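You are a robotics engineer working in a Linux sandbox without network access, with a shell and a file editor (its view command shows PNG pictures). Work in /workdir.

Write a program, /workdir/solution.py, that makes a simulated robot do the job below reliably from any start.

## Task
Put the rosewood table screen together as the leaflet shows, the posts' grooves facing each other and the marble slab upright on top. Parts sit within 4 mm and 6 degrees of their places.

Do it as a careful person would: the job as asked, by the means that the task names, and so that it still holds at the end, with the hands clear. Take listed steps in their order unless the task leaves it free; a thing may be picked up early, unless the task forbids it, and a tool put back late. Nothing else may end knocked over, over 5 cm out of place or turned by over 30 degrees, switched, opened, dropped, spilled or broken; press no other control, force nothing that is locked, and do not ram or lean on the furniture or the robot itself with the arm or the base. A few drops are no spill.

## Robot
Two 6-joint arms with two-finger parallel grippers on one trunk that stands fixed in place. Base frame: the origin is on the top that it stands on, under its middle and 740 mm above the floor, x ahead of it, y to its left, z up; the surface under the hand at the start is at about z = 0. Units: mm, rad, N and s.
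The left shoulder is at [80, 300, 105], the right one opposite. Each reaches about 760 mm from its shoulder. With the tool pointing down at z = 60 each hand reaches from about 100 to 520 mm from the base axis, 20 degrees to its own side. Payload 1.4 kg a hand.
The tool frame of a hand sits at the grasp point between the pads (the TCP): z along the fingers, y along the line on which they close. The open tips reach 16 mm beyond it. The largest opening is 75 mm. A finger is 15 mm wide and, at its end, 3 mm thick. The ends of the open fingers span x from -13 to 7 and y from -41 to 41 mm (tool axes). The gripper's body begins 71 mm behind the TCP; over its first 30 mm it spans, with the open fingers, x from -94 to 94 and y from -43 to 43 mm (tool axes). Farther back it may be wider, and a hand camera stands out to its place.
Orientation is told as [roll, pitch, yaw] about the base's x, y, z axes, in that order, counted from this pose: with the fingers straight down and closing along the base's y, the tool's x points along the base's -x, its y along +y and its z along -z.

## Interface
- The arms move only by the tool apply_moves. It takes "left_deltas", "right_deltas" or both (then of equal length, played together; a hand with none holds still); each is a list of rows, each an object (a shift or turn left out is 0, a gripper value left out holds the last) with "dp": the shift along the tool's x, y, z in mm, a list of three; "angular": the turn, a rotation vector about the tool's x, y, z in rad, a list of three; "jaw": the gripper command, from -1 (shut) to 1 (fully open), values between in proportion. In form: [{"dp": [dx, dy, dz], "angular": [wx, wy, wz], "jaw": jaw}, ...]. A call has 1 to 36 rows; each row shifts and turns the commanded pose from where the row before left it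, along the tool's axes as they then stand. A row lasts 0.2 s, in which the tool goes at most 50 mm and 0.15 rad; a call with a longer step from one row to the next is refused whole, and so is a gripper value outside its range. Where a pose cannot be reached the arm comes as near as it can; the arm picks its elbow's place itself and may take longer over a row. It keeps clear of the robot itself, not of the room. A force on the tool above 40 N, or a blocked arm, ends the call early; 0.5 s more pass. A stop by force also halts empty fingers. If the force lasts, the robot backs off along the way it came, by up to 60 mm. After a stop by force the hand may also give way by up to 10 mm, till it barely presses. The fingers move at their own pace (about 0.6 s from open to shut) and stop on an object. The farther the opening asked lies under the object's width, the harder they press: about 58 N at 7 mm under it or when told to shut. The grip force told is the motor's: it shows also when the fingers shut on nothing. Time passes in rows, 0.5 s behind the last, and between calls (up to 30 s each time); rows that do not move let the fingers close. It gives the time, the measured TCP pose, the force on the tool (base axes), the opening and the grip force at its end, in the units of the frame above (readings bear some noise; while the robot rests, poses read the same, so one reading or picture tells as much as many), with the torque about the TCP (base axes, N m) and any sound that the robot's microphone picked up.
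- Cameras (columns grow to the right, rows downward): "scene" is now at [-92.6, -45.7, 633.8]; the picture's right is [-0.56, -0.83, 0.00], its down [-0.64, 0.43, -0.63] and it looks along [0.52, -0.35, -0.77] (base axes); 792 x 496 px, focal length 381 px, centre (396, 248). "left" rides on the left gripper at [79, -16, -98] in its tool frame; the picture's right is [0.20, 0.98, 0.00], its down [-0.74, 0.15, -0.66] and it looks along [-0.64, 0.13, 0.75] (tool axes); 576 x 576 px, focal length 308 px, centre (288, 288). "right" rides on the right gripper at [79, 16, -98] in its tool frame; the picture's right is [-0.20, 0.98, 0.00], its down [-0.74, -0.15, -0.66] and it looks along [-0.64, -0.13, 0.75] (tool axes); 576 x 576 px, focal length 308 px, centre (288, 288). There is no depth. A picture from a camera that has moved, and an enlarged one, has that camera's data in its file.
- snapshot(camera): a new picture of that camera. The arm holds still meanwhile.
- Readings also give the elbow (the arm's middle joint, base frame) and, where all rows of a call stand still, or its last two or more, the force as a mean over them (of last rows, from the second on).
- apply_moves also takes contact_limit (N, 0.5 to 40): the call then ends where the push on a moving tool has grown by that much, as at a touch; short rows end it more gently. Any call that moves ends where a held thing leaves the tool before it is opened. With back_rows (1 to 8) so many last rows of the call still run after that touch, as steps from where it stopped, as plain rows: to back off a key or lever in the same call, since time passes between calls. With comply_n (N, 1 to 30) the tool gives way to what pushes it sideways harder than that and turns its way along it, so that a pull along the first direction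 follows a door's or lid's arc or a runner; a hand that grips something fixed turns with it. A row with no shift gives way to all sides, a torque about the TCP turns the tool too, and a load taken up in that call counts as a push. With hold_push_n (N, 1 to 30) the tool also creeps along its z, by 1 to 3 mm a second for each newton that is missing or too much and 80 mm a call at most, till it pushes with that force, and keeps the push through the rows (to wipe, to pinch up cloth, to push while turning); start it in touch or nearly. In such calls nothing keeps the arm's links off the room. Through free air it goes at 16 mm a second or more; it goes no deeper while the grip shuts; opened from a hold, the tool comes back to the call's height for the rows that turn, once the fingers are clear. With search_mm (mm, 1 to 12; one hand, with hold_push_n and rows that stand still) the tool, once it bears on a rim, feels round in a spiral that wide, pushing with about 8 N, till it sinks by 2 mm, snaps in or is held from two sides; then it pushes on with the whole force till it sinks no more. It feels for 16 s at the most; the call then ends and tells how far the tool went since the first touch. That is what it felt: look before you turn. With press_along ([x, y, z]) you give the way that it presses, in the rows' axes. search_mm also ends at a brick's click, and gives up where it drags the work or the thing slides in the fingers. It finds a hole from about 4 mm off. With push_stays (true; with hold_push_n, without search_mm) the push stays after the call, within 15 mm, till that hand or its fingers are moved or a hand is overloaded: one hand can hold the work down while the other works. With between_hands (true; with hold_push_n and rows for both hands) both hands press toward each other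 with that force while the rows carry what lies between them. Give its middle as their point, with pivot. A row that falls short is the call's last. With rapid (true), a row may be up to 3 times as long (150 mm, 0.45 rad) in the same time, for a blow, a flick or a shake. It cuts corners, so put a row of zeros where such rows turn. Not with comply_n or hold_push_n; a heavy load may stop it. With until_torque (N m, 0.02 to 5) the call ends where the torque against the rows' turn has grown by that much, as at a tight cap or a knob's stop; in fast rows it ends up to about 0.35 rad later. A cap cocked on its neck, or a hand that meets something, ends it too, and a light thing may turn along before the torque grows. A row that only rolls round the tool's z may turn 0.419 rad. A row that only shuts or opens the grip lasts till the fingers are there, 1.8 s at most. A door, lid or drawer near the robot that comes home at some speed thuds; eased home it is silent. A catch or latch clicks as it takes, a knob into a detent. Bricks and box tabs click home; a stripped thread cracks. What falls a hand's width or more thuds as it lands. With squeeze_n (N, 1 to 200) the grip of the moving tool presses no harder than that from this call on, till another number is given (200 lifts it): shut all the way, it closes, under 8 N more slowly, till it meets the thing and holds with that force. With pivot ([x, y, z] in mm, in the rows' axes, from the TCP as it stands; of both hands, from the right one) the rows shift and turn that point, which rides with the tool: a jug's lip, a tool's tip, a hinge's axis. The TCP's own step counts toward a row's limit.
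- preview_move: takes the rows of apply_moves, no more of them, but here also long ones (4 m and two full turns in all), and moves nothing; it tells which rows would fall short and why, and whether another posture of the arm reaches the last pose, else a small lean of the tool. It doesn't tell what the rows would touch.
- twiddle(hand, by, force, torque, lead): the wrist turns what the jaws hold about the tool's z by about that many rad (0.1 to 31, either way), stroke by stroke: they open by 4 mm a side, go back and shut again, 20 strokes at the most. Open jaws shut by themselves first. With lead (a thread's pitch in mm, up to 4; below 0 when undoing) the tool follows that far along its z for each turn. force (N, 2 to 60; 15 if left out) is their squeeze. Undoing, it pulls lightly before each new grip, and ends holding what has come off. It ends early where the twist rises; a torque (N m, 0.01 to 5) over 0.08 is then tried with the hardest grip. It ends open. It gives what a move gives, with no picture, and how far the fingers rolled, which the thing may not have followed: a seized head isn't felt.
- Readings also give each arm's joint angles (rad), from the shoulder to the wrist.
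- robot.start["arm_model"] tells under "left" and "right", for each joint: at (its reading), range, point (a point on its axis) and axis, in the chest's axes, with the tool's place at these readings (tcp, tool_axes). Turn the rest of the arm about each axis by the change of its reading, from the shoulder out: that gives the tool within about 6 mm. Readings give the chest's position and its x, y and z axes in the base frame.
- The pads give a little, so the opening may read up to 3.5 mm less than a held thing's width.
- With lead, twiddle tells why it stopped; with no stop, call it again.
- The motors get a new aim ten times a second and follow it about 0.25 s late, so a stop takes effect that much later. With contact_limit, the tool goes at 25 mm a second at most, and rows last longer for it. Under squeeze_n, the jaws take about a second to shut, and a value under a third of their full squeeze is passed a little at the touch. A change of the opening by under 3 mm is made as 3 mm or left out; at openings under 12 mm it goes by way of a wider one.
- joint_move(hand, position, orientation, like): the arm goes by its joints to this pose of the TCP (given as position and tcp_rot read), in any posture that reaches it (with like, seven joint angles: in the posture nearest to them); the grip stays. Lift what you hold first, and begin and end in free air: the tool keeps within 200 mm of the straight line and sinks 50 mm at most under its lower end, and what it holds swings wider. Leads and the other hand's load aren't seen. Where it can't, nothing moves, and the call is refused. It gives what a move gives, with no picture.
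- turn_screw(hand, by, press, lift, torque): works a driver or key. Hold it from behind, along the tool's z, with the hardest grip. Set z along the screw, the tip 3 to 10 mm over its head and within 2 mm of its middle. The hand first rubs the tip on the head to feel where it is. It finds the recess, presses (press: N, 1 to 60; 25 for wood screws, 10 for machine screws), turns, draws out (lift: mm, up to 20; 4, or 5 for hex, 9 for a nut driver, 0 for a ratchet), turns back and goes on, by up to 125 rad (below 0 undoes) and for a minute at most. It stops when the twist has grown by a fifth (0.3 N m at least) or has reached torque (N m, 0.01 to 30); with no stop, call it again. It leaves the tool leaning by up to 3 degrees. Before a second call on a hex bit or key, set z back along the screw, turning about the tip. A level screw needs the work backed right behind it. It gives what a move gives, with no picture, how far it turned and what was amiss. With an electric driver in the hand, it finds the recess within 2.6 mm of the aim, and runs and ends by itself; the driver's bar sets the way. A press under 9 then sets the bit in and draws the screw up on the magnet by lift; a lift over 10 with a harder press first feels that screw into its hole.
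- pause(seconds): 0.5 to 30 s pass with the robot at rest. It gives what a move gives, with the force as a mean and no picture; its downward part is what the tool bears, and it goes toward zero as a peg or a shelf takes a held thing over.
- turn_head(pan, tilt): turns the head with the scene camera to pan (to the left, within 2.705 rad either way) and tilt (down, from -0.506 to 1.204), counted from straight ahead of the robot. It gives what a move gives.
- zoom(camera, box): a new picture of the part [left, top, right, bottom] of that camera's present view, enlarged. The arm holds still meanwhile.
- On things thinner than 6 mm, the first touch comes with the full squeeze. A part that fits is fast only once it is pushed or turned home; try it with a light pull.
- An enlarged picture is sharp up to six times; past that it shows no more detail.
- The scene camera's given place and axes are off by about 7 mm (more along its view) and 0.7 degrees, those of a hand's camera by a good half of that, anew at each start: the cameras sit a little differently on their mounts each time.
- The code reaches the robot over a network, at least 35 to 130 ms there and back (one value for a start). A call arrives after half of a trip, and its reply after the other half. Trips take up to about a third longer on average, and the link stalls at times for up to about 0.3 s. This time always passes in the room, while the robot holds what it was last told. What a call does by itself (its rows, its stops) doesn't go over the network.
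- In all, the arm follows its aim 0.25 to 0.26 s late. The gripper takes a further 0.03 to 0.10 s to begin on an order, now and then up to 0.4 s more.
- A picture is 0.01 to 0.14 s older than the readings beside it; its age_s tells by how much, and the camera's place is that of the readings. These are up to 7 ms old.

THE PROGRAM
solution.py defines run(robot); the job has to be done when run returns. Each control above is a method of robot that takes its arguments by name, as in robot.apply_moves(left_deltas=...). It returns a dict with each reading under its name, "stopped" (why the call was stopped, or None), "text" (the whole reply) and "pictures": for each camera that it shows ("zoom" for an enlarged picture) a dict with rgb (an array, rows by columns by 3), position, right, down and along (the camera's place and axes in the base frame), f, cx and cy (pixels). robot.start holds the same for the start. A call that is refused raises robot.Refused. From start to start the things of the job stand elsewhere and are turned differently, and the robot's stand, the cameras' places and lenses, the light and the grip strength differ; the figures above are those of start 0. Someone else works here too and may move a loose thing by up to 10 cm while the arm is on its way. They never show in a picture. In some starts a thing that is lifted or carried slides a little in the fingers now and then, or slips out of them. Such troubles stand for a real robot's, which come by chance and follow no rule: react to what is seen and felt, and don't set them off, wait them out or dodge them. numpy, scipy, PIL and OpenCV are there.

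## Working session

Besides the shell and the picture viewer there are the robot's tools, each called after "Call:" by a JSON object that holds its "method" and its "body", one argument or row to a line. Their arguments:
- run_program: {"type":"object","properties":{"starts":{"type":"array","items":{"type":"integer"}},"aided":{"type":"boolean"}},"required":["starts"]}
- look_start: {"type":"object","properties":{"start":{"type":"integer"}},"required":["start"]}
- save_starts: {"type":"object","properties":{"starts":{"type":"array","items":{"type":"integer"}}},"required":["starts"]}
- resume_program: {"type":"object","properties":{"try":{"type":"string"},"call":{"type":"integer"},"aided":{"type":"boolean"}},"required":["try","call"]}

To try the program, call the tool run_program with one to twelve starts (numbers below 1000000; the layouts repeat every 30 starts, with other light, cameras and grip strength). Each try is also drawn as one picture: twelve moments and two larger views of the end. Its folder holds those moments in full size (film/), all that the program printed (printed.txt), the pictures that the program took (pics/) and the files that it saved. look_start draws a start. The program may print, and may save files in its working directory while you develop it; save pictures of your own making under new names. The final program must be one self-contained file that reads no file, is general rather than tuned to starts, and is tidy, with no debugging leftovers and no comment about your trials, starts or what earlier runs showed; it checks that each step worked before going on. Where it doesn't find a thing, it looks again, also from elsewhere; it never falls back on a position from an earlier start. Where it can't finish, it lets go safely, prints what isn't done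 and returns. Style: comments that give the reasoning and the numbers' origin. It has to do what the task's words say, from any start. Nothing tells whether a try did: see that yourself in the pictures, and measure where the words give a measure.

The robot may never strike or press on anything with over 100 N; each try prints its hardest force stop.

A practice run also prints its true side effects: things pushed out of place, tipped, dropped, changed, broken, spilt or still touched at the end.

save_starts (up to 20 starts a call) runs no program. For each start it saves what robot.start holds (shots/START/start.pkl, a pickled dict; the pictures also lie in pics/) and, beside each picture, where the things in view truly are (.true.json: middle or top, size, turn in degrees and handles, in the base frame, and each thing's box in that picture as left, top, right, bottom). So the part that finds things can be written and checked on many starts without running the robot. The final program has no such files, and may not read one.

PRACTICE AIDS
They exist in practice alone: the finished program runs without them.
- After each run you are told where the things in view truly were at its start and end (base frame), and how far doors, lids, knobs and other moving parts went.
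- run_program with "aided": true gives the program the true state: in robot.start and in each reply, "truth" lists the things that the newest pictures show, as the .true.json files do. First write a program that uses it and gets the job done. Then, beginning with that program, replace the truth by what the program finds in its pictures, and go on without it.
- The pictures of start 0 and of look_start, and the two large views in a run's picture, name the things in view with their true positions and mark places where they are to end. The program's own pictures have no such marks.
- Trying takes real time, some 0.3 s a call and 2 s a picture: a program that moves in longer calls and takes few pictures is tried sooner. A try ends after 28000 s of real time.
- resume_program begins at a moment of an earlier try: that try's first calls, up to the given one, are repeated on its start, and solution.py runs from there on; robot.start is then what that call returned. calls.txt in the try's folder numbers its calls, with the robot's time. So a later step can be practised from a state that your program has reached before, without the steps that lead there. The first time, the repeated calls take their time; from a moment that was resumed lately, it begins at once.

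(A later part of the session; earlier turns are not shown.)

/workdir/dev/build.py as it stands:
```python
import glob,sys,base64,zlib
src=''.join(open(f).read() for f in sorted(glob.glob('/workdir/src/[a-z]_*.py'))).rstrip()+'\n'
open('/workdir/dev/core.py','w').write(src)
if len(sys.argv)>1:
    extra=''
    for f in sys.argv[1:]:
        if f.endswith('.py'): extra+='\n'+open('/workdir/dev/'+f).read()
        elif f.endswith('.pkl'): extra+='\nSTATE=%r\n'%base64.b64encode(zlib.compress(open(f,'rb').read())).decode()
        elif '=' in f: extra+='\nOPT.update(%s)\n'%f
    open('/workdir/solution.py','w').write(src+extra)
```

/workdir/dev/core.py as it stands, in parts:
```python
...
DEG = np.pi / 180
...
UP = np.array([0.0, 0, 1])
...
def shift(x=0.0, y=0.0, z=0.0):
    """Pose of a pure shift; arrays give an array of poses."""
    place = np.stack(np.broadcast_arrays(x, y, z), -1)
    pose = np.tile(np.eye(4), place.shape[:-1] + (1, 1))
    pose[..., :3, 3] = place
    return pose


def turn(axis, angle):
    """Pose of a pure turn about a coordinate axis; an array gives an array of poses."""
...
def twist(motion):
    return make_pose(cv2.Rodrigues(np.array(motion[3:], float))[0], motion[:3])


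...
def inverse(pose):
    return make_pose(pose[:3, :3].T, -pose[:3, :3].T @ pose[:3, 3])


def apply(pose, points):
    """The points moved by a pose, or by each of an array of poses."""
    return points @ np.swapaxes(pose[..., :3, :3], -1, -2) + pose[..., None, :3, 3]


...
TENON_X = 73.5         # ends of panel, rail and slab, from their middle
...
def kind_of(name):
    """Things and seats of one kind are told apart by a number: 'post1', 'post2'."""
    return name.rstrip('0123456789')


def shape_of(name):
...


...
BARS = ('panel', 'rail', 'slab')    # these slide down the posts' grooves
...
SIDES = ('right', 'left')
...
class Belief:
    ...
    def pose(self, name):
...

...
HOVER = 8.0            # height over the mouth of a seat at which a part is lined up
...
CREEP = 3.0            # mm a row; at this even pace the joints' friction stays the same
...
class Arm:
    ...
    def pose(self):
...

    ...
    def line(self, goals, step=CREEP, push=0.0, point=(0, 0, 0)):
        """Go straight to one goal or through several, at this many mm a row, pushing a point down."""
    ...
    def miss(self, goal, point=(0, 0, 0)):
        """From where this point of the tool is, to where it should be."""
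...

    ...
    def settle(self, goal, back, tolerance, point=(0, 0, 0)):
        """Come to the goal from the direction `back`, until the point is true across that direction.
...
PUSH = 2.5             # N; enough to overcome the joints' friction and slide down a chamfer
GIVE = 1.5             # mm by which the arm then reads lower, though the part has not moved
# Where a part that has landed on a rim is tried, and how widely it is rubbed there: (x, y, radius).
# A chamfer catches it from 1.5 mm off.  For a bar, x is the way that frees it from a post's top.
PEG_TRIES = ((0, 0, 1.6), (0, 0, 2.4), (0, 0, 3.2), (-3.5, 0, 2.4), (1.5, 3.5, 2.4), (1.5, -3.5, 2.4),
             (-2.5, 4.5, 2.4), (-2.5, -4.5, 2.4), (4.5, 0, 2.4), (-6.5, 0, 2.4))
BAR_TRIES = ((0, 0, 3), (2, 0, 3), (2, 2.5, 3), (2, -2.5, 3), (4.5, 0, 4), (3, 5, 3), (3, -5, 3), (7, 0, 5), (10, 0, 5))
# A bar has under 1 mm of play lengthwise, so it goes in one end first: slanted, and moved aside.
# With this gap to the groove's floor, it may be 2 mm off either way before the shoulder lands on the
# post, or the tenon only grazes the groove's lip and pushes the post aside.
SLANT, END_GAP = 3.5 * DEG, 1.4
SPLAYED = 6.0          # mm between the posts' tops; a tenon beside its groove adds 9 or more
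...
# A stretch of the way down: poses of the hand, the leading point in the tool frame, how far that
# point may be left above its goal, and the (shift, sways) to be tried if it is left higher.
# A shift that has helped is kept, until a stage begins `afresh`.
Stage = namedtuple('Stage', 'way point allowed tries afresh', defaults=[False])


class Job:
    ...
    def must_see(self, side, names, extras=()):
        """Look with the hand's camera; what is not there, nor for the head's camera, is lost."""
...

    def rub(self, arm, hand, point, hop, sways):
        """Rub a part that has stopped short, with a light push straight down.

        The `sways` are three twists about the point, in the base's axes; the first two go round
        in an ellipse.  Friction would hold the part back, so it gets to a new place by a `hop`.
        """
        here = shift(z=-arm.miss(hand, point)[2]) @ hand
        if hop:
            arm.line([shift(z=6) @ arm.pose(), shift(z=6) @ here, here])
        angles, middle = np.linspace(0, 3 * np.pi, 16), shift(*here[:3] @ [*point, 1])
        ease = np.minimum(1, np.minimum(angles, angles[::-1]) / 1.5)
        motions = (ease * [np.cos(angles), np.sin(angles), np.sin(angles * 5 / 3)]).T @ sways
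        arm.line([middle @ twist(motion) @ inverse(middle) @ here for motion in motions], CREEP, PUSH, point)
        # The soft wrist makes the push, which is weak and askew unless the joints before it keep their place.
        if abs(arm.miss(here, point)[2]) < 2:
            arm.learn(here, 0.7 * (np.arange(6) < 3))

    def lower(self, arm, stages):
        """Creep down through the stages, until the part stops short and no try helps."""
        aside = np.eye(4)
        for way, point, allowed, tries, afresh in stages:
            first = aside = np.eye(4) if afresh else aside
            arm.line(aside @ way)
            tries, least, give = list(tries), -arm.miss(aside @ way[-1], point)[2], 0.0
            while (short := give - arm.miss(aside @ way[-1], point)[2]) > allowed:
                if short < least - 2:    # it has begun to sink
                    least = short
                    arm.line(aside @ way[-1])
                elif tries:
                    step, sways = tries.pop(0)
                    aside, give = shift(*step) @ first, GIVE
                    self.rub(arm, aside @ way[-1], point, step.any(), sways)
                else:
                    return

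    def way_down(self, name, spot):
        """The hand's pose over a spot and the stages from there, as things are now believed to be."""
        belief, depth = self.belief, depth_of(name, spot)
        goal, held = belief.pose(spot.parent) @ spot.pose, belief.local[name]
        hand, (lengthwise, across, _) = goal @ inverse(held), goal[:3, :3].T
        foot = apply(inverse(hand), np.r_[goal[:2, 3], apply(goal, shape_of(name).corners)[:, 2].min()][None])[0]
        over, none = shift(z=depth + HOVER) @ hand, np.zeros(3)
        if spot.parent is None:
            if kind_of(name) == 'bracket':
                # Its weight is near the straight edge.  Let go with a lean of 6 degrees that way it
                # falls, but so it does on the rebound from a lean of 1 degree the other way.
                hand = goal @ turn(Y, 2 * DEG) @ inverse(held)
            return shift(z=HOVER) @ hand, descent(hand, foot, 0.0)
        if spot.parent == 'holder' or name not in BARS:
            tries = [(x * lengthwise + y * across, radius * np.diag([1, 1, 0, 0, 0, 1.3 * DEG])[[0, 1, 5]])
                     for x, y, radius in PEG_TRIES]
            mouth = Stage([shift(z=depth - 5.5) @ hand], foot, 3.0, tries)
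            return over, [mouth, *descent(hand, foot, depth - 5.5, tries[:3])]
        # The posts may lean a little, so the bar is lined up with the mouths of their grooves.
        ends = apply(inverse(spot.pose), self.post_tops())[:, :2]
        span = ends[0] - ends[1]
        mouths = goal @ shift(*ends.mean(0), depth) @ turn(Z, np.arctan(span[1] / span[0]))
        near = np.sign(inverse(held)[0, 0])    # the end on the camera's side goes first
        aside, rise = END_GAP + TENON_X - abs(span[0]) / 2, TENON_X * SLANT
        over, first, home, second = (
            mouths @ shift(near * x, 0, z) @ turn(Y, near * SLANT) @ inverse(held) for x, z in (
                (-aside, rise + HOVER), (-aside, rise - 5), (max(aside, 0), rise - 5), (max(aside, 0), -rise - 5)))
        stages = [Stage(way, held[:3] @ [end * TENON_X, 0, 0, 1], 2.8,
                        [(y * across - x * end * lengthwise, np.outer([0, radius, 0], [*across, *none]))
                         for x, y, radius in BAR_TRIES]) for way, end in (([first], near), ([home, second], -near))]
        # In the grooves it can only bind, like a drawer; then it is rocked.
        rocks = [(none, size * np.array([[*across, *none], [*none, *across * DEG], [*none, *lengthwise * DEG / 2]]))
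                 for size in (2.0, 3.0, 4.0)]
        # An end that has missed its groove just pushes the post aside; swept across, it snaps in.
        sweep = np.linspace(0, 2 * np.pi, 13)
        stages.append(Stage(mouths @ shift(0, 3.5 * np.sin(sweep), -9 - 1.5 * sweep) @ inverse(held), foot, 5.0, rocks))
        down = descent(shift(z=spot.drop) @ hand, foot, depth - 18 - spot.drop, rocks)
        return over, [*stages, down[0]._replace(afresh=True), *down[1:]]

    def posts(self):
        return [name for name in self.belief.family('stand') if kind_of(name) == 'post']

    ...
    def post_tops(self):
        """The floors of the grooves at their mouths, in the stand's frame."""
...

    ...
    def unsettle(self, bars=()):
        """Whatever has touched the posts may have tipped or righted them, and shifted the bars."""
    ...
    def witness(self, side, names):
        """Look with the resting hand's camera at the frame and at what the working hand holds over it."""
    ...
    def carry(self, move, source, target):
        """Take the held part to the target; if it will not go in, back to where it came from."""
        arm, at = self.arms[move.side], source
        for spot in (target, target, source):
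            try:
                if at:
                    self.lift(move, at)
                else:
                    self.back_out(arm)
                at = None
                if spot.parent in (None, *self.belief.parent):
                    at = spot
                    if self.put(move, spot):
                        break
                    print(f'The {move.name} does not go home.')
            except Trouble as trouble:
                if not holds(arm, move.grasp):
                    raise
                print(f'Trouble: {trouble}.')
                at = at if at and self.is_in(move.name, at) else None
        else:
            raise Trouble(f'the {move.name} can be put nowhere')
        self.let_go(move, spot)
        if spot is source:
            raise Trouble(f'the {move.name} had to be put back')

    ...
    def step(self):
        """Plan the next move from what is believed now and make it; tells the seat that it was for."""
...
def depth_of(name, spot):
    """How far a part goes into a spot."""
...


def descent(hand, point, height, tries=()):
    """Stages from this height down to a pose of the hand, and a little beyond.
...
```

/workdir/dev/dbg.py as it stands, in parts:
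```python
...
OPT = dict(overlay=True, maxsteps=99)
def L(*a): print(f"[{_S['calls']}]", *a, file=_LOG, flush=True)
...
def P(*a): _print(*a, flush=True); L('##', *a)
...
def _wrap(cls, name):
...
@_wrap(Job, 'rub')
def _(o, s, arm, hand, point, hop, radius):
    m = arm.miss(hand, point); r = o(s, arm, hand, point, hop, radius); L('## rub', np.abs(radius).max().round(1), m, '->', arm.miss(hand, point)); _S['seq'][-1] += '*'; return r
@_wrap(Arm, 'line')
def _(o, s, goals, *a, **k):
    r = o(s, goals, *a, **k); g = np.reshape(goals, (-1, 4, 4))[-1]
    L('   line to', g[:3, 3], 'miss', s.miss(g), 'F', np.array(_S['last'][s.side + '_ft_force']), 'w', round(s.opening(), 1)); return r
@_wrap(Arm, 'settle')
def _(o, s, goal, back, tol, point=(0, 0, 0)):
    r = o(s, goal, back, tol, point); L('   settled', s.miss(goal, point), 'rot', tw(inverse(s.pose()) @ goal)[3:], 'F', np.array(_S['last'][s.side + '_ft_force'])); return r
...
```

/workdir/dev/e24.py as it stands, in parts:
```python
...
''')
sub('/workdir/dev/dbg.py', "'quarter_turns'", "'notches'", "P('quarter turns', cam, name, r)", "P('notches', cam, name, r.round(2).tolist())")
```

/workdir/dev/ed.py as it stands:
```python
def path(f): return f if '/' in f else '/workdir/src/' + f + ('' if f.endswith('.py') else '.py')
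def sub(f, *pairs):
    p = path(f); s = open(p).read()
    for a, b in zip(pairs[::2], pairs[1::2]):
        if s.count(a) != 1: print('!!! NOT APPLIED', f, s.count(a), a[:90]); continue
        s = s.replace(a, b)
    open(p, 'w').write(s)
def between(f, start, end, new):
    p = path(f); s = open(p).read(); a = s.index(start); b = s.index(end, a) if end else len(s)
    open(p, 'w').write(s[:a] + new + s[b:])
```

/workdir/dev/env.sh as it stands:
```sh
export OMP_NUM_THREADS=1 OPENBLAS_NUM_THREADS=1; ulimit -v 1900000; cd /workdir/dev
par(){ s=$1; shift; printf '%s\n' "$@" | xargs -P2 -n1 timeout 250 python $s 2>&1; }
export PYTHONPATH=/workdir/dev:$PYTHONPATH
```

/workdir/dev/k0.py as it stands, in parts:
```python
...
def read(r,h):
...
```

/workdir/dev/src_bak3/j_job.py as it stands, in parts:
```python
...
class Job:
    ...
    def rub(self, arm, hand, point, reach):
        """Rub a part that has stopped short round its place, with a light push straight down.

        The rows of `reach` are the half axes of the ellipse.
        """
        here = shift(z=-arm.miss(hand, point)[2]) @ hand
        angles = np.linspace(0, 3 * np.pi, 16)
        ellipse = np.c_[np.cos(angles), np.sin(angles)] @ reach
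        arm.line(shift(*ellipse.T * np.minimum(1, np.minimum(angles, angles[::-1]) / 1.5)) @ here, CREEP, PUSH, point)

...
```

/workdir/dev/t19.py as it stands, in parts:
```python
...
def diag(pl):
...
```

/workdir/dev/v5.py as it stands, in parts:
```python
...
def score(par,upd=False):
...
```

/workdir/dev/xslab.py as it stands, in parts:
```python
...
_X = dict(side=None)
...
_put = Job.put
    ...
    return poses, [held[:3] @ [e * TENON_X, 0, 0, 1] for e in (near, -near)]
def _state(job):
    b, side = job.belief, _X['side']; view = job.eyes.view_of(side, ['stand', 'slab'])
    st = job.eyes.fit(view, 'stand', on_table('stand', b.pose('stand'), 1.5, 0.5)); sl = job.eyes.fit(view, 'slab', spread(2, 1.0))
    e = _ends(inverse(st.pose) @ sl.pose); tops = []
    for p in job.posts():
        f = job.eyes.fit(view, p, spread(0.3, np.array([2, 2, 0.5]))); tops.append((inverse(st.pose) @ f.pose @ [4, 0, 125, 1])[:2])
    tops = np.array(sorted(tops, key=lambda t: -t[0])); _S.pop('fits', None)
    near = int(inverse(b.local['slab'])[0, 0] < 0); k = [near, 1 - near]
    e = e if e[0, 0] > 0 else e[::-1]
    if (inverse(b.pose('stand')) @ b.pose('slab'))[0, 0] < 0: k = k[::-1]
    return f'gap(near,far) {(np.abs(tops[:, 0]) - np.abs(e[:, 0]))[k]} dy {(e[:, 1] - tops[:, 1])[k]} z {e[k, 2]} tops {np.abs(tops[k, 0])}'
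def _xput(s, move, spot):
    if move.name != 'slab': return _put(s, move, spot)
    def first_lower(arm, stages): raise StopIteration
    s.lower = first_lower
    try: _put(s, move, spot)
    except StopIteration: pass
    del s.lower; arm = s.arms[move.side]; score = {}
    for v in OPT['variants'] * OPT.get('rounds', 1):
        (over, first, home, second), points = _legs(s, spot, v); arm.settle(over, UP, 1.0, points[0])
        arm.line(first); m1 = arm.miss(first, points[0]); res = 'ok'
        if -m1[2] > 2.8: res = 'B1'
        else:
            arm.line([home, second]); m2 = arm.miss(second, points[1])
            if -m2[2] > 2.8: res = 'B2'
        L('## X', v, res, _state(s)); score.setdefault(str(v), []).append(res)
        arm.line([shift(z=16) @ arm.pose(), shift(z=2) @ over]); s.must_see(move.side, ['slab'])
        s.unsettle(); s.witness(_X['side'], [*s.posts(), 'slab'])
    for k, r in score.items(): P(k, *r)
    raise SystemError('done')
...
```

Call:
{"method": "resume_program", "body": {
  "try": "061_start170",
  "call": 540
}}

```text
start 170: the program ran to its end; ended at 1286 s after 242 calls; force stops 0; side effects: screen slab is still touched; picture: runs/068_start170/film.png
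truly, at the start (base frame, mm): screen stand middle [357.0, -204.0, 14.0], turned 91.0 degrees; grooved post middle [162.0, -416.0, 9.0], turned 76.0 degrees; grooved post middle [250.0, -424.0, 9.0], turned 67.0 degrees; carved bracket middle [310.0, 91.0, 46.0], turned 169.0 degrees; carved bracket middle [302.0, 52.0, 46.0], turned 169.0 degrees; carved bracket middle [295.0, 12.0, 46.0], turned 169.0 degrees; carved bracket middle [287.0, -27.0, 46.0], turned 169.0 degrees; carved panel middle [345.0, 23.0, 25.0], turned -101.0 degrees; cross rail middle [414.0, -426.0, 8.0], turned -99.0 degrees; marble slab middle [391.0, 14.0, 89.0], turned -101.0 degrees; small block middle [378.0, 275.0, 11.0], turned 10.0 degrees; large cap block middle [413.0, 360.0, 18.0], turned -82.0 degrees; small block middle [388.0, 210.0, 11.0], turned -76.0 degrees; small block middle [306.0, 307.0, 11.0], turned -87.0 degrees; small block middle [306.0, 239.0, 11.0], turned -99.0 degrees; small block middle [306.0, 375.0, 11.0], turned -6.0 degrees
truly, at the end (base frame, mm): screen stand middle [322.0, -201.0, 14.0], turned -15.0 degrees; grooved post middle [247.0, -180.0, 82.0], turned -15.0 degrees; grooved post middle [397.0, -221.0, 82.0], turned 164.0 degrees; carved bracket middle [405.0, -193.0, 53.0], turned 75.0 degrees; carved bracket middle [255.0, -152.0, 53.0], turned 75.0 degrees; carved bracket middle [239.0, -208.0, 53.0], turned -106.0 degrees; carved panel middle [322.0, -200.0, 47.0], turned 165.0 degrees; cross rail middle [323.0, -200.0, 74.0], turned -16.0 degrees; marble slab middle [319.0, -197.0, 249.0], turned 165.0 degrees; slotted holder middle [342.0, 24.0, 11.0], turned -101.0 degrees; small block middle [388.0, 210.0, 11.0], turned -76.0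 degrees; leaflet middle [573.0, -216.0, 133.0], turned -90.0 degrees; small block middle [306.0, 239.0, 11.0], turned -99.0 degrees; small block middle [238.0, 239.0, 11.0], turned -102.0 degrees; small block middle [378.0, 275.0, 11.0], turned 10.0 degrees; small block middle [306.0, 307.0, 11.0], turned -87.0 degrees
(-1, 2.0, 1.4, 0) ok ok ok ok ok B1 ok ok
(1, 1.4, 2.6, 0) ok ok ok ok ok ok ok ok
(1, 1.4, 1.4, 2.5) ok ok B2 ok ok ok ok ok
EXC SystemError('done')
sbr
end calls 782 pics 85 real 541s sim 1286s
```

```bash
/workdir/dev/xl 170
```

```text
(-1, 2.0, 1.4, 0) ok gap [0.2 5.7] dy [-1.2 0. ] z [-4.3 -13.8] tops [74.3 78.3]
(-1, 2.0, 1.4, 0) ok gap [1.2 0.8] dy [-1. -1.6] z [-5.7 -14.1] tops [74.2 74.5]
(-1, 2.0, 1.4, 0) ok gap [1.9 1.1] dy [-1.1 -0.9] z [-6.6 -15. ] tops [74.4 75.5]
(-1, 2.0, 1.4, 0) ok gap [1.3 1.1] dy [-0.5 -0.9] z [-6. -14.8] tops [74.4 74.7]
(-1, 2.0, 1.4, 0) ok gap [2.1 0.9] dy [-1.5 -1.3] z [-3.3 -12.1] tops [74.2 75.4]
(-1, 2.0, 1.4, 0) B1 gap [2.7 2.2] dy [3.4 2.9] z [7.2 0.5] tops [74.3 77.5]
(-1, 2.0, 1.4, 0) ok gap [2.5 1. ] dy [-1.2 -1.3] z [-4.9 -13.7] tops [74.1 76.1]
(-1, 2.0, 1.4, 0) ok gap [1.3 0.7] dy [-0.8 -1.7] z [-3.8 -13. ] tops [74.1 74.6]
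(1, 1.4, 1.4, 2.5) ok gap [0.7 3.4] dy [-1.3 -1.8] z [-13.8 -5. ] tops [76.9 74. ]
(1, 1.4, 1.4, 2.5) ok gap [1.1 1.7] dy [-0.3 -0.9] z [-13.4 -3.8] tops [75.5 74. ]
(1, 1.4, 1.4, 2.5) B2 gap [1.7 1.8] dy [0.1 2.1] z [-10.9 0.6] tops [74.3 75.8]
(1, 1.4, 1.4, 2.5) ok gap [0.8 2.2] dy [-0.9 -1.1] z [-13.2 -3.9] tops [75.7 74. ]
(1, 1.4, 1.4, 2.5) ok gap [1. 4.7] dy [-0.1 0.9] z [-13.2 -4.6] tops [78.2 74.3]
(1, 1.4, 1.4, 2.5) ok gap [0.8 2. ] dy [-1.1 -1.4] z [-12.6 -3.3] tops [75.4 74. ]
(1, 1.4, 1.4, 2.5) ok gap [0.9 4.5] dy [0. -1.2] z [-12.5 -4.4] tops [78.1 74. ]
(1, 1.4, 1.4, 2.5) ok gap [0.9 3.3] dy [-0.6 -1.3] z [-14.2 -4.7] tops [76.9 74. ]
(1, 1.4, 2.6, 0) ok gap [0.5 1.9] dy [-1.9 -1.9] z [-13.2 -4.6] tops [75.2 74. ]
(1, 1.4, 2.6, 0) ok gap [1. 1.9] dy [-0.4 -0.7] z [-13.5 -5.2] tops [75.6 74.1]
(1, 1.4, 2.6, 0) ok gap [1. 1.9] dy [-0.5 -1. ] z [-14.3 -5.5] tops [75.6 74. ]
(1, 1.4, 2.6, 0) ok gap [0.9 0.8] dy [-1.2 -1.5] z [-13.6 -4.7] tops [74.3 74.1]
(1, 1.4, 2.6, 0) ok gap [0.9 1.1] dy [-0.6 -1.6] z [-13.5 -4.6] tops [74.8 74. ]
(1, 1.4, 2.6, 0) ok gap [0.5 2.9] dy [-0.9 -1.5] z [-13.3 -5.2] tops [76.2 74. ]
(1, 1.4, 2.6, 0) ok gap [0.6 1.4] dy [-1.9 -1.9] z [-13.4 -4.6] tops [74.6 74.1]
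(1, 1.4, 2.6, 0) ok gap [0.7 3.1] dy [-1.7 -1.5] z [-13.4 -4.8] tops [76.5 74. ]
fit 3 c546 r slab True-MOVED 0.79/0.92/0.95 sh0.26 f 308 [0.2 -0. -0.3 0.2 0.6 -0.1]
fit 71 c664 r slab True-MOVED 0.75/0.91/0.92 sh0.35 f 372 [1.8 0.3 0.2 0.1 -0.5 0. ]
```

```bash
cd /workdir; grep -n "^def refine" -B2 -A42 src/e_vision.py; grep -n "^def " src/a_geometry.py
```

```text
170-
171-
172:def refine(view, edges, pose, expected, cov, reaches):
173-    """Pull the model onto the nearest edges, which are sought within ever fewer mm.
174-
175-    The halo is fitted as a seventh unknown, or a thin part's width would pass for its distance.
176-    """
177-    prior, halo = np.linalg.inv(np.pad(cov, (0, 1)) + np.diag([0] * 6 + [HALO ** 2])), 0.0
178-    for reach in reaches:
179-        pixels, normals, scale = view.normals(pose, edges)
180-        reach = max(reach * np.median(scale), 0.9)
181-        targets, clarity = view.nearest_edges(pixels, normals, reach)
182-        # The samples of one edge share its model error, so together they count as two.
183-        variance = (PIXEL_ERROR / scale) ** 2 + MODEL_ERROR ** 2 * np.maximum(edges.siblings / 2, 1)
184-        for _ in range(3):
185-            miss = ((targets - view.project(apply(pose, edges.points))) * normals).sum(1) - halo * edges.air * scale
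186-            agree = edges.weights * clarity / (1 + (miss / reach) ** 2) ** 2
187-            rates = np.c_[np.einsum('ni,nik->nk', normals, view.motion(pose, edges.points)), edges.air]
188-            weighted = rates.T * (agree / variance)
189-            information = weighted @ rates
190-            pull = weighted @ (miss / scale) + prior @ np.r_[untwist(inverse(pose) @ expected), -halo]
191-            step = np.linalg.solve(information + prior, pull)
192-            pose, halo = pose @ twist(step[:6]), halo + step[6]
193-    information -= np.outer(information[6], information[6]) / (information + prior)[6, 6]
194-    return pose, information[:6, :6], agree.sum() / edges.weights.sum()
195-
196-
197-def fit_model(view, members, expected, cov, others):
198-    """Fit the members, as one rigid body, near their expected pose; None if too little shows."""
199-    cov = cov + spread(0.05, 0.02)
200-    edges, _ = visible_edges(view, members, expected, others)
201-    if len(edges.points) < 20:
202-        return None
203-    motion = view.motion(expected, edges.points)
204-    doubt = np.sqrt(np.einsum('nik,kl,nil->', motion, cov, motion) / len(motion))
205-    starts = [expected] + (likely_poses(view, edges, expected, cov) if doubt > 0.8 else [])
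206-
207-    def merit(result):
208-        off = untwist(inverse(expected) @ result[0])
209-        return result[2] - 0.003 * off @ np.linalg.solve(cov, off)
210-
211-    pose = max((refine(view, edges, start, expected, cov, (min(doubt, 1.6), 1.0, 0.6))
212-                for start in starts), key=merit)[0]
213-    edges, shown = visible_edges(view, members, pose, others)
214-    if len(edges.points) < 20:
40:def shift(x=0.0, y=0.0, z=0.0):
48:def turn(axis, angle):
58:def make_pose(rotation, place=(0, 0, 0)):
64:def twist(motion):
68:def untwist(pose):
72:def inverse(pose):
76:def apply(pose, points):
81:def adjoint(pose):
87:def gap(a, b):
93:def straight(a, b, step, angle=0.1):
100:def unit(vectors):
108:def box(xs, ys, zs):
112:def prism(outline, axis, ends):
116:def rod(centre, radius, axis, ends):
122:def chamfered(half_x, half_y, zs, below=(0, 0), above=(0, 0)):
129:def both(solids, axis):
134:def faces_of(solids):
```

```bash
cd /workdir/runs; for r in 047_start121 048_start145 049_start151 049_start155 057_start161 061_start178; do echo "== $r"; grep -E "^\[[0-9]+\] (## c.*(rail|Trouble|home)|## rub)" $r/log.txt | awk '/plan.*rail/{p=1} p' | cut -c1-110 | head -8; done
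```

```text
== 047_start121
[540] ## c540 940s plan(1s) rail:r -> rail tilt 30 drop 0
[549] ## c549 Trouble: the hand does not get to the rail.
[562] ## c562 964s plan(1s) rail:r -> rail tilt 22 drop 0
== 048_start145
[421] ## c421 830s plan(0s) rail:r -> rail tilt 30 drop 0
[433] ## c433 Trouble: the hand does not get to the rail.
[446] ## c446 855s plan(0s) rail:r -> rail tilt 22 drop 0
== 049_start151
[484] ## c484 957s plan(1s) rail:r -> rail tilt 30 drop 0
[493] ## c493 Trouble: the hand does not get to the rail.
[506] ## c506 979s plan(0s) rail:r -> rail tilt 22 drop 0
[557] ## c557 1057s plan(0s) rail:r -> rail tilt 22 drop 0
== 049_start155
[451] ## c451 898s plan(0s) rail:r -> rail tilt 30 drop 0
[456] ## c456 Trouble: the rail is not where it was.
[473] ## c473 923s plan(0s) rail:r -> rail tilt 22 drop 0
[614] ## rub 3.0 [-0.4 -4.4 -4.4] -> [ 2.  -3.3 -3.3]
[616] ## rub 3.0 [-0.  -3.  -3.3] -> [ 6.6 -2.1 10. ]
== 057_start161
[489] ## c489 1046s plan(2s) rail:r -> rail tilt 30 drop 0
[494] ## c494 Trouble: the rail is not where it was.
[511] ## c511 1072s plan(0s) rail:r -> rail tilt 30 drop 0
== 061_start178
[528] ## c528 1209s plan(2s) rail:r -> rail tilt 30 drop 0
[542] ## c542 Trouble: the right arm was stopped in row 4 (right hand): the held thing left the tool; the comm
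[560] ## c560 1253s plan(1s) rail:r -> rail tilt 30 drop 0
[585] ## rub 3.0 [-1.3  0.3 -4.4] -> [-0.7 -0.5 -4.4]
[587] ## rub 3.0 [ 1.3 -0.5 -4.4] -> [2.8 2.5 0.3]
[643] ## rub 3.0 [-3.  -2.1 -4.7] -> [ 0.2 -0.3 -3.6]
[645] ## rub 3.0 [-1.8 -0.3 -3.6] -> [4.2 2.3 7.9]
```

```bash
cd /workdir/dev; . ./env.sh; python - <<'EOF'
from ed import sub, between
sub('a_geometry', '''def untwist(pose):''', '''def about(point, motion):
    """Pose of a twist about a point."""
    return shift(*point) @ twist(motion) @ shift(*-point)


def untwist(pose):''')
sub('j_job', '''# point may be left above its goal, and the (shift, sways) to be tried if it is left higher.
# A shift that has helped is kept, until a stage begins `afresh`.
Stage = namedtuple('Stage', 'way point allowed tries afresh', defaults=[False])
''', '''# point may be left above its goal, and the (step, sways) to be tried with a push if it is left
# higher; all are twists about the point.  A step that has helped is kept, until a stage begins `afresh`.
Stage = namedtuple('Stage', 'way point allowed tries push afresh', defaults=[PUSH, False])
''', '''    def rub(self, arm, hand, point, hop, sways):''', '''    def rub(self, arm, hand, point, hop, sways, push):''',
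'''        angles, middle = np.linspace(0, 3 * np.pi, 16), shift(*here[:3] @ [*point, 1])
''', '''        angles = np.linspace(0, 3 * np.pi, 16)
''', '''        arm.line([middle @ twist(motion) @ inverse(middle) @ here for motion in motions], CREEP, PUSH, point)
''', '''        arm.line([about(here[:3] @ [*point, 1], motion) @ here for motion in motions], CREEP, push, point)
''', '''        for way, point, allowed, tries, afresh in stages:''', '''        for way, point, allowed, tries, push, afresh in stages:''',
'''                    aside, give = shift(*step) @ first, GIVE
                    self.rub(arm, aside @ way[-1], point, step.any(), sways)
''', '''                    aside, give = about(way[-1][:3] @ [*point, 1], step) @ first, GIVE
                    self.rub(arm, aside @ way[-1], point, step.any(), sways, push)
''')
between('j_job', '    def way_down(self, name, spot):', '    def posts(self):', '''    def way_down(self, name, spot):
        """The hand's pose over a spot and the stages from there, as things are now believed to be."""
        belief, depth = self.belief, depth_of(name, spot)
        goal, held = belief.pose(spot.parent) @ spot.pose, belief.local[name]
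        hand = goal @ inverse(held)
        foot = apply(inverse(hand), np.r_[goal[:2, 3], apply(goal, shape_of(name).corners)[:, 2].min()][None])[0]
        if spot.parent is None:
            if kind_of(name) == 'bracket':
                # Its weight is near the straight edge.  Let go with a lean of 6 degrees that way it
                # falls, but so it does on the rebound from a lean of 1 degree the other way.
                hand = goal @ turn(Y, 2 * DEG) @ inverse(held)
            return shift(z=HOVER) @ hand, descent(hand, foot, 0.0)
        lengthwise, across, _, roll, pitch, yaw = np.kron(np.eye(2), goal[:3, :3].T)    # twists in the part's axes
        if spot.parent == 'holder' or name not in BARS:
            tries = [(x * lengthwise + y * across, radius * np.diag([1, 1, 0, 0, 0, 1.3 * DEG])[[0, 1, 5]])
                     for x, y, radius in PEG_TRIES]
            mouth = Stage([shift(z=depth - 5.5) @ hand], foot, 3.0, tries)
            return shift(z=depth + HOVER) @ hand, [mouth, *descent(hand, foot, depth - 5.5, tries[:3])]
        # The posts may lean a little, so the bar is lined up with the mouths of their grooves.
        ends = apply(inverse(spot.pose), self.post_tops())[:, :2]
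        span = ends[0] - ends[1]
        mouths = goal @ shift(*ends.mean(0), depth) @ turn(Z, np.arctan(span[1] / span[0]))
        near = np.sign(inverse(held)[0, 0])    # the end on the camera's side goes first
        aside, rise = END_GAP + TENON_X - abs(span[0]) / 2, TENON_X * SLANT
        # Any touch swings the second end out over its post, the more the lower it hangs from the wrist.
        back = max(aside + 0.5 * DEG * inverse(held)[2, 3], 0)
        over, first, home, second = (
            mouths @ shift(near * x, 0, z) @ turn(Y, near * SLANT) @ inverse(held)
            for x, z in ((-aside, rise + HOVER), (-aside, rise - 5), (back, rise - 5), (back, -rise - 5)))

        def entering(way, end, sideways, push):
            tries = [(y * sideways - x * end * lengthwise, np.outer([0, radius, 0], sideways))
                     for x, y, radius in BAR_TRIES[:4 if name == 'slab' else None]]
            return Stage(way, held[:3] @ [end * TENON_X, 0, 0, 1], 2.8, tries, push)

        # The second end moves sideways only by turning about the first.  The slab is held by its
        # top and turns between the pads when an end is pushed; a new look serves it better than many tries.
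        stages = [entering([first], near, across, PUSH),
                  entering([home, second], -near, across - near * yaw / (2 * TENON_X), 1.0 if name == 'slab' else PUSH)]
        # In the grooves it can only bind, like a drawer; then it is rocked.
        rocks = [(np.zeros(6), size * np.array([across, pitch * DEG, roll * DEG / 2])) for size in (2.0, 3.0, 4.0)]
        # An end that has missed its groove just pushes the post aside; swept across, it snaps in.
        sweep = np.linspace(0, 2 * np.pi, 13)
        stages.append(Stage(mouths @ shift(0, 3.5 * np.sin(sweep), -9 - 1.5 * sweep) @ inverse(held), foot, 5.0, rocks))
        down = descent(shift(z=spot.drop) @ hand, foot, depth - 18 - spot.drop, rocks)
        return over, [*stages, down[0]._replace(afresh=True), *down[1:]]

''')
sub('j_job', '''        for spot in (target, target, source):
''', '''        for spot in [target] * (5 if move.name == 'slab' else 2) + [source]:
''')
sub('/workdir/dev/dbg.py', '''def _(o, s, arm, hand, point, hop, radius):
    m = arm.miss(hand, point); r = o(s, arm, hand, point, hop, radius);''', '''def _(o, s, arm, hand, point, hop, radius, push):
    m = arm.miss(hand, point); r = o(s, arm, hand, point, hop, radius, push);''')
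EOF
cat >> xslab.py <<'EOF'
def _xput2(s, move, spot):
    """The program's own lowering through the first three stages, with errors put in."""
    if move.name != 'slab': return _put(s, move, spot)
    def first_lower(arm, stages): raise StopIteration
    s.lower = first_lower
    try: _put(s, move, spot)
    except StopIteration: pass
    del s.lower; arm = s.arms[move.side]; score = {}
    for v in OPT['errors'] * OPT.get('rounds', 1):
        over, stages = s.way_down('slab', spot); G = s.belief.pose('stand') @ spot.pose; near = np.sign(inverse(s.belief.local['slab'])[0, 0])
        E = G @ shift(-near * v[0], v[1]) @ turn(Z, v[2] * DEG) @ inverse(G)
        stages = [st._replace(way=E @ np.array(st.way)) for st in stages[:3]]
        arm.settle(E @ over, UP, 1.0, stages[0].point); _S['seq'].append(''); s.lower(arm, stages)
        h = (s.belief.pose('slab') - G)[2, 3] - depth_of('slab', spot); res = ('ok' if h < -14 else 'NO') + _S['seq'].pop()
        L('## X', v, res, _state(s)); score.setdefault(str(v), []).append(res)
        arm.line([shift(z=max(10 - h, 10)) @ arm.pose(), shift(z=2) @ over]); s.must_see(move.side, ['slab'])
        s.unsettle(); s.witness(_X['side'], [*s.posts(), 'slab'])
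    for k, r in score.items(): P(k, *r)
    raise SystemError('done')
_xput1 = _xput
Job.put = lambda s, *a: (_xput2 if 'errors' in OPT else _xput1)(s, *a)
EOF
python build.py dbg.py xslab.py "errors=[(0,0,0),(1.5,0,0),(-1.5,0,0),(0,1.5,0),(0,-1.5,0),(0,0,0.8),(0,0,-0.8),(0,0,0)],rounds=2" ../runs/061_start170/state_540.pkl
```

```text
(no output)
```

Call:
{"method": "resume_program", "body": {
  "try": "061_start170",
  "call": 540
}}

```text
start 170: the program ran to its end; ended at 1373 s after 232 calls; force stops 0; side effects: screen slab is still touched; picture: runs/069_start170/film.png
truly, at the start (base frame, mm): screen stand middle [357.0, -204.0, 14.0], turned 91.0 degrees; grooved post middle [162.0, -416.0, 9.0], turned 76.0 degrees; grooved post middle [250.0, -424.0, 9.0], turned 67.0 degrees; carved bracket middle [310.0, 91.0, 46.0], turned 169.0 degrees; carved bracket middle [302.0, 52.0, 46.0], turned 169.0 degrees; carved bracket middle [295.0, 12.0, 46.0], turned 169.0 degrees; carved bracket middle [287.0, -27.0, 46.0], turned 169.0 degrees; carved panel middle [345.0, 23.0, 25.0], turned -101.0 degrees; cross rail middle [414.0, -426.0, 8.0], turned -99.0 degrees; marble slab middle [391.0, 14.0, 89.0], turned -101.0 degrees; small block middle [378.0, 275.0, 11.0], turned 10.0 degrees; large cap block middle [413.0, 360.0, 18.0], turned -82.0 degrees; small block middle [388.0, 210.0, 11.0], turned -76.0 degrees; small block middle [306.0, 307.0, 11.0], turned -87.0 degrees; small block middle [306.0, 239.0, 11.0], turned -99.0 degrees; small block middle [306.0, 375.0, 11.0], turned -6.0 degrees
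truly, at the end (base frame, mm): screen stand middle [322.0, -201.0, 14.0], turned -15.0 degrees; grooved post middle [247.0, -180.0, 82.0], turned -15.0 degrees; grooved post middle [397.0, -221.0, 82.0], turned 164.0 degrees; carved bracket middle [405.0, -193.0, 53.0], turned 75.0 degrees; carved bracket middle [255.0, -152.0, 53.0], turned 75.0 degrees; carved bracket middle [239.0, -208.0, 53.0], turned -105.0 degrees; carved panel middle [322.0, -200.0, 47.0], turned 165.0 degrees; cross rail middle [322.0, -200.0, 74.0], turned -15.0 degrees; marble slab middle [318.0, -198.0, 249.0], turned 165.0 degrees; slotted holder middle [342.0, 24.0, 11.0], turned -101.0 degrees; small block middle [388.0, 210.0, 11.0], turned -76.0 degrees; leaflet middle [573.0, -216.0, 133.0], turned -90.0 degrees; small block middle [306.0, 239.0, 11.0], turned -99.0 degrees; small block middle [238.0, 239.0, 11.0], turned -102.0 degrees; small block middle [378.0, 275.0, 11.0], turned 10.0 degrees; small block middle [306.0, 307.0, 11.0], turned -87.0 degrees
(0, 0, 0) ok** ok** ok ok
(1.5, 0, 0) ok*** NO****
(-1.5, 0, 0) NO**** ok
(0, 1.5, 0) ok**** NO****
(0, -1.5, 0) ok ok
(0, 0, 0.8) ok***** ok**
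(0, 0, -0.8) ok*** ok
EXC SystemError('done')
sbr
end calls 772 pics 61 real 850s sim 1372s
```

```bash
/workdir/dev/xl 170
```

```text
(-1.5, 0, 0) NO**** gap [-2.5 3.7] dy [-6.4 -7.2] z [-0.3 4. ] tops [74.2 74. ]
(-1.5, 0, 0) ok gap [0.5 0.8] dy [-1.4 -2. ] z [-18.7 -18.2] tops [74.2 74.1]
(0, -1.5, 0) ok gap [0.7 5.2] dy [-0.5 2.1] z [-18.5 -20.2] tops [75.7 77.1]
(0, -1.5, 0) ok gap [1.7 0. ] dy [-0.8 -1.6] z [-17.9 -17.4] tops [74.1 74.6]
(0, 0, -0.8) ok*** gap [4.3 0.5] dy [-1.1 -1.4] z [-19.8 -19.7] tops [74.4 77.5]
(0, 0, -0.8) ok gap [1.7 -0.1] dy [-0.6 -2.2] z [-17.6 -17.6] tops [74.3 74.4]
(0, 0, 0) ok** gap [1.2 5.5] dy [0.4 1. ] z [-16.8 -16.5] tops [74.6 79.1]
(0, 0, 0) ok** gap [0.4 5.4] dy [-0.9 3.5] z [-18.8 -20. ] tops [75.5 77.3]
(0, 0, 0) ok gap [2. 0.] dy [-1.5 -2.2] z [-18.6 -18.7] tops [74.1 74.9]
(0, 0, 0) ok gap [1.1 -0.1] dy [-1. -1.7] z [-18.6 -18.4] tops [74.2 73.9]
(0, 0, 0.8) ok***** gap [0.4 5.3] dy [-1.5 3.9] z [-15.7 -17.6] tops [74.5 78.1]
(0, 0, 0.8) ok** gap [0. 5.6] dy [-1. 2.6] z [-19.8 -20.4] tops [74.5 78.1]
(0, 1.5, 0) ok**** gap [2.5 0.2] dy [-0.8 -1.4] z [-15.9 -17.4] tops [74.4 75.3]
(0, 1.5, 0) NO**** gap [6. 3.6] dy [2.8 -0.7] z [-11.4 -1.6] tops [81.8 74.4]
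(1.5, 0, 0) ok*** gap [0.6 5.4] dy [-1.4 3.3] z [-18.5 -18.5] tops [74.1 78.8]
(1.5, 0, 0) NO**** gap [5.8 3.4] dy [2. -1.8] z [-9.5 -0.7] tops [81.9 74. ]
fit 35 c612 l slab True-MOVED 0.41/0.84/0.84 sh0.40 f 400 [-4.6 0.3 -0.4 0. 1.8 -0. ]
fit 50 c657 l slab True-MOVED 0.59/0.83/0.84 sh0.40 f 398 [-2.4 0.5 -0. 0.1 1.1 0. ]
fit 76 c730 r slab True-MOVED 0.77/0.92/0.93 sh0.37 f 362 [2.2 0.2 0.1 0.1 -0.8 0. ]
```

```bash
cd /workdir/dev; . ./env.sh; python - <<'EOF'
from ed import sub, between
sub('j_job', '''# point may be left above its goal, and the (step, sways) to be tried with a push if it is left
# higher; all are twists about the point.  A step that has helped is kept, until a stage begins `afresh`.
Stage = namedtuple('Stage', 'way point allowed tries push afresh', defaults=[PUSH, False])
''', '''# point may be left above its goal, and the (step, sways) to be tried if it is left higher; these are
# twists about the point.  The way is braced for a `touch` and the tries for a `push`.
# A step that has helped is kept, until a stage begins `afresh`.
Stage = namedtuple('Stage', 'way point allowed tries touch push afresh', defaults=[0.0, PUSH, False])
''', '''        for way, point, allowed, tries, push, afresh in stages:''', '''        for way, point, allowed, tries, touch, push, afresh in stages:''',
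'''            arm.line(aside @ way)
''', '''            arm.line(aside @ way, CREEP, touch, point)
''', '''        # Any touch swings the second end out over its post, the more the lower it hangs from the wrist.
        back = max(aside + 0.5 * DEG * inverse(held)[2, 3], 0)
        over, first, home, second = (
            mouths @ shift(near * x, 0, z) @ turn(Y, near * SLANT) @ inverse(held)
            for x, z in ((-aside, rise + HOVER), (-aside, rise - 5), (back, rise - 5), (back, -rise - 5)))
''', '''        over, first, home, second = (
            mouths @ shift(near * x, 0, z) @ turn(Y, near * SLANT) @ inverse(held) for x, z in (
                (-aside, rise + HOVER), (-aside, rise - 5), (max(aside, 0), rise - 5), (max(aside, 0), -rise - 5)))
''', '''2.8, tries, push)''', '''2.8, tries, TOUCH, push)''',
'''        # An end that has missed its groove just pushes the post aside; swept across, it snaps in.
        sweep = np.linspace(0, 2 * np.pi, 13)
        stages.append(Stage(mouths @ shift(0, 3.5 * np.sin(sweep), -9 - 1.5 * sweep) @ inverse(held), foot, 5.0, rocks))
''', '''        # An end that has missed its groove just pushes the post aside; swung across, it snaps in.
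        sweep = np.linspace(0, 2 * np.pi, 13)
        swung = mouths @ shift(z=-9 - 1.5 * sweep) @ turn(Z, 3.5 / TENON_X * np.sin(sweep))
        stages.append(Stage(swung @ inverse(held), foot, 5.0, rocks))
''', '''GIVE = 1.5 ''', '''TOUCH = 0.2            # N; a chamfer takes as much, which would swing the slab's far end 1.5 mm out over its post
GIVE = 1.5 ''')
EOF
python build.py dbg.py xslab.py "errors=[(0,0,0),(1.5,0,0),(-1.5,0,0),(0,1.5,0),(0,-1.5,0),(0,0,0.8),(0,0,-0.8),(0,0,0)],rounds=2" ../runs/061_start170/state_540.pkl
```

```text
(no output)
```

Call:
{"method": "resume_program", "body": {
  "try": "061_start170",
  "call": 540
}}

```text
start 170: the program ran to its end; ended at 1403 s after 242 calls; force stops 0; side effects: screen slab is still touched; picture: runs/070_start170/film.png
truly, at the start (base frame, mm): screen stand middle [357.0, -204.0, 14.0], turned 91.0 degrees; grooved post middle [162.0, -416.0, 9.0], turned 76.0 degrees; grooved post middle [250.0, -424.0, 9.0], turned 67.0 degrees; carved bracket middle [310.0, 91.0, 46.0], turned 169.0 degrees; carved bracket middle [302.0, 52.0, 46.0], turned 169.0 degrees; carved bracket middle [295.0, 12.0, 46.0], turned 169.0 degrees; carved bracket middle [287.0, -27.0, 46.0], turned 169.0 degrees; carved panel middle [345.0, 23.0, 25.0], turned -101.0 degrees; cross rail middle [414.0, -426.0, 8.0], turned -99.0 degrees; marble slab middle [391.0, 14.0, 89.0], turned -101.0 degrees; small block middle [378.0, 275.0, 11.0], turned 10.0 degrees; large cap block middle [413.0, 360.0, 18.0], turned -82.0 degrees; small block middle [388.0, 210.0, 11.0], turned -76.0 degrees; small block middle [306.0, 307.0, 11.0], turned -87.0 degrees; small block middle [306.0, 239.0, 11.0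], turned -99.0 degrees; small block middle [306.0, 375.0, 11.0], turned -6.0 degrees
truly, at the end (base frame, mm): screen stand middle [322.0, -200.0, 14.0], turned -16.0 degrees; grooved post middle [247.0, -179.0, 82.0], turned -16.0 degrees; grooved post middle [397.0, -221.0, 82.0], turned 164.0 degrees; carved bracket middle [405.0, -193.0, 53.0], turned 74.0 degrees; carved bracket middle [255.0, -151.0, 53.0], turned 74.0 degrees; carved bracket middle [239.0, -208.0, 53.0], turned -106.0 degrees; carved panel middle [322.0, -200.0, 47.0], turned 164.0 degrees; cross rail middle [322.0, -200.0, 74.0], turned -16.0 degrees; marble slab middle [318.0, -197.0, 250.0], turned 164.0 degrees; slotted holder middle [342.0, 24.0, 11.0], turned -101.0 degrees; small block middle [388.0, 210.0, 11.0], turned -76.0 degrees; leaflet middle [573.0, -216.0, 133.0], turned -90.0 degrees; small block middle [306.0, 239.0, 11.0], turned -99.0 degrees; small block middle [238.0, 239.0, 11.0], turned -102.0 degrees; small block middle [378.0, 275.0, 11.0], turned 10.0 degrees; small block middle [306.0, 307.0, 11.0], turned -87.0 degrees
(0, 0, 0) ok ok*** ok ok
(1.5, 0, 0) ok**** ok****
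(-1.5, 0, 0) NO******** NO****
(0, 1.5, 0) ok**** NO****
(0, -1.5, 0) ok ok
(0, 0, 0.8) ok** ok**
(0, 0, -0.8) ok ok**
EXC SystemError('done')
sbr
end calls 782 pics 61 real 905s sim 1402s
```

```bash
/workdir/dev/xl 170
```

```text
(-1.5, 0, 0) NO******** gap [-17.4 18.4] dy [-2.4 -8.2] z [0.8 -5.2] tops [74. 73.8]
(-1.5, 0, 0) NO**** gap [-2.5 4.5] dy [-2.8 -6.5] z [0.4 3.9] tops [75.1 73.8]
(0, -1.5, 0) ok gap [1.4 -0.3] dy [0.6 -2.9] z [-17.3 -16.9] tops [74.3 73.8]
(0, -1.5, 0) ok gap [0.6 0.5] dy [1.1 -3.1] z [-17.5 -17.9] tops [74.4 73.7]
(0, 0, -0.8) ok gap [1.7 -0.1] dy [2.1 -3. ] z [-18.7 -18. ] tops [74.6 74. ]
(0, 0, -0.8) ok** gap [3.4 -0.2] dy [2.2 -3. ] z [-16.9 -17.4] tops [74.8 75.4]
(0, 0, 0) ok gap [1.7 -0.1] dy [2.2 -3.8] z [-18.7 -18. ] tops [74.9 73.7]
(0, 0, 0) ok*** gap [1.6 5. ] dy [4. 4.5] z [-18.2 -17.9] tops [76.1 77.5]
(0, 0, 0) ok gap [1.6 -0.2] dy [1.3 -2.9] z [-18.5 -18.3] tops [74.4 74. ]
(0, 0, 0) ok gap [1.6 -0.3] dy [1.7 -3.1] z [-16.8 -17.1] tops [74.5 73.7]
(0, 0, 0.8) ok** gap [0.9 5. ] dy [2.3 1.7] z [-18.5 -18.9] tops [76.1 76.8]
(0, 0, 0.8) ok** gap [0.4 2.1] dy [1. -3.] z [-16. -15.3] tops [75.5 73.9]
(0, 1.5, 0) ok**** gap [1.2 0.9] dy [3.4 -3. ] z [-17. -16.1] tops [75.3 73.8]
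(0, 1.5, 0) NO**** gap [-2.1 3.8] dy [-1.4 -5.4] z [0.2 2.9] tops [75.1 73.6]
(1.5, 0, 0) ok**** gap [2.3 -0.2] dy [2.7 -3.4] z [-19. -18.5] tops [74.7 74.2]
(1.5, 0, 0) ok**** gap [1.6 -0. ] dy [1.8 -2.6] z [-17.2 -17.5] tops [74.7 73.8]
fit 31 c621 r slab True-MOVED 0.28/0.55/0.86 sh0.42 f 368 [-10.2 -0.4 1.3 -0.1 3.7 0.2]
fit 71 c724 r slab True-MOVED 0.45/0.80/0.89 sh0.43 f 356 [-2.3 -0.4 1.5 -0.1 0.8 0.1]
fit 76 c738 r slab True-MOVED 0.51/0.73/0.86 sh0.43 f 349 [-2.4 -0.5 2. -0.2 0.9 0.1]
```

```bash
cd /workdir/dev; . ./env.sh; python - <<'EOF'
from ed import sub, between
between('j_job', '# Where a part that has landed on a rim is tried', '# A bar has under 1 mm', '''# Where a peg that has landed on a rim is tried, and how widely it is rubbed there: (x, y, radius).
# A chamfer catches it from 1.5 mm off.
PEG_TRIES = ((0, 0, 1.6), (0, 0, 2.4), (0, 0, 3.2), (-3.5, 0, 2.4), (1.5, 3.5, 2.4), (1.5, -3.5, 2.4),
             (-2.5, 4.5, 2.4), (-2.5, -4.5, 2.4), (4.5, 0, 2.4), (-6.5, 0, 2.4))
# Rubbed on a post's top, a bar would only drag the post along, so it comes down anew: (off the post, across).
BAR_TRIES = ((1, 0), (1, 2), (1, -2), (3, 0), (3, 2.5), (3, -2.5), (5.5, 0), (2, 4.5), (2, -4.5), (8, 0))
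''')
sub('j_job', '''# twists about the point.  The way is braced for a `touch` and the tries for a `push`.
# A step that has helped is kept, until a stage begins `afresh`.
Stage = namedtuple('Stage', 'way point allowed tries touch push afresh', defaults=[0.0, PUSH, False])
''', '''# twists about the point, and with no sways the way is gone again.  The arm is braced for a `touch`.
# A step that has helped is kept, until a stage begins `afresh`.
Stage = namedtuple('Stage', 'way point allowed tries touch afresh', defaults=[0.0, False])
''', '''    def rub(self, arm, hand, point, hop, sways, push):''', '''    def rub(self, arm, hand, point, hop, sways):''',
'CREEP, push, point)', 'CREEP, PUSH, point)', 'tries, touch, push, afresh in', 'tries, touch, afresh in',
'''                    aside, give = about(way[-1][:3] @ [*point, 1], step) @ first, GIVE
                    self.rub(arm, aside @ way[-1], point, step.any(), sways, push)
''', '''                    aside = about(way[-1][:3] @ [*point, 1], step) @ first
                    if sways is None:
                        arm.line(aside @ way, CREEP, touch, point)
                    else:
                        give = GIVE
                        self.rub(arm, aside @ way[-1], point, step.any(), sways)
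''', 'SLANT, END_GAP = 3.5 * DEG, 1.4', 'SLANT, END_GAP = 3.5 * DEG, 1.6')
between('j_job', '''
        def entering(way, end, sideways, push):''', '''        # In the grooves it can only bind''', '''        # The second end moves across only by turning about the first.  The slab is held by its top,
        # and turns a little between the pads at each landing; soon a new look serves better than a try.
        tries = BAR_TRIES[:4 if name == 'slab' else None]
        stages = [Stage(way, held[:3] @ [end * TENON_X, 0, 0, 1], 2.8,
                        [(y * sideways - x * end * lengthwise, None) for x, y in tries], TOUCH)
                  for way, end, sideways in (([over, first], near, across),
                                             ([home, second], -near, across - near * yaw / (2 * TENON_X)))]
''')
between('j_job', '''        sweep = np.linspace(0, 2 * np.pi, 13)''', '''        stages.append(Stage(swung''', '''        swings = np.interp(np.arange(33), [0, 6, 18, 28, 32], [0, 4, -4, 1.5, 0]) / TENON_X
        swung = mouths @ shift(z=np.linspace(-9, -18, 33)) @ turn(Z, swings)
''')
sub('/workdir/dev/dbg.py', '''def _(o, s, arm, hand, point, hop, radius, push):
    m = arm.miss(hand, point); r = o(s, arm, hand, point, hop, radius, push);''', '''def _(o, s, arm, hand, point, hop, radius):
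    m = arm.miss(hand, point); r = o(s, arm, hand, point, hop, radius);''',
'''@_wrap(Arm, 'line')
def _(o, s, goals, *a, **k):
    r = o(s, goals, *a, **k); g = np.reshape(goals, (-1, 4, 4))[-1]
''', '''@_wrap(Arm, 'line')
def _(o, s, goals, *a, **k):
    r = o(s, goals, *a, **k); g = np.reshape(goals, (-1, 4, 4))[-1]
    if len(a) > 1 and a[1] == TOUCH:
        m = s.miss(g, a[2]); L('## enter', m); _S['seq'][-1] += '^' if m[2] < -2.8 else '.'
''')
s=open('/workdir/dev/xslab.py').read()
a=s.index('def _state(job)'); b=s.index('def _xput(s, move, spot)'); c=s.index('def _xput2')
s=s[:a]+s[a:b].replace("'slab'","BAR")+s[b:c]+s[c:].replace("'slab'","BAR").replace("    if move.name != BAR: return _put(s, move, spot)\n","    global BAR; BAR = OPT.get('bar', 'slab')\n    if move.name != BAR or spot.parent != 'stand': return _put(s, move, spot)\n").replace("    del s.lower; arm = s.arms[move.side]; score = {}\n","    del s.lower; arm = s.arms[move.side]; score = {}\n    if not _X['side']: s.witness(SIDES[1 - SIDES.index(move.side)], [*s.posts(), BAR])\n")
open('/workdir/dev/xslab.py','w').write(s)
EOF
python build.py dbg.py xslab.py "errors=[(0,0,0),(1.5,0,0),(-1.5,0,0),(0,1.5,0),(0,-1.5,0),(0,0,0.8),(0,0,-0.8),(0,0,0)],rounds=2" ../runs/061_start170/state_540.pkl
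```

```text
(no output)
```

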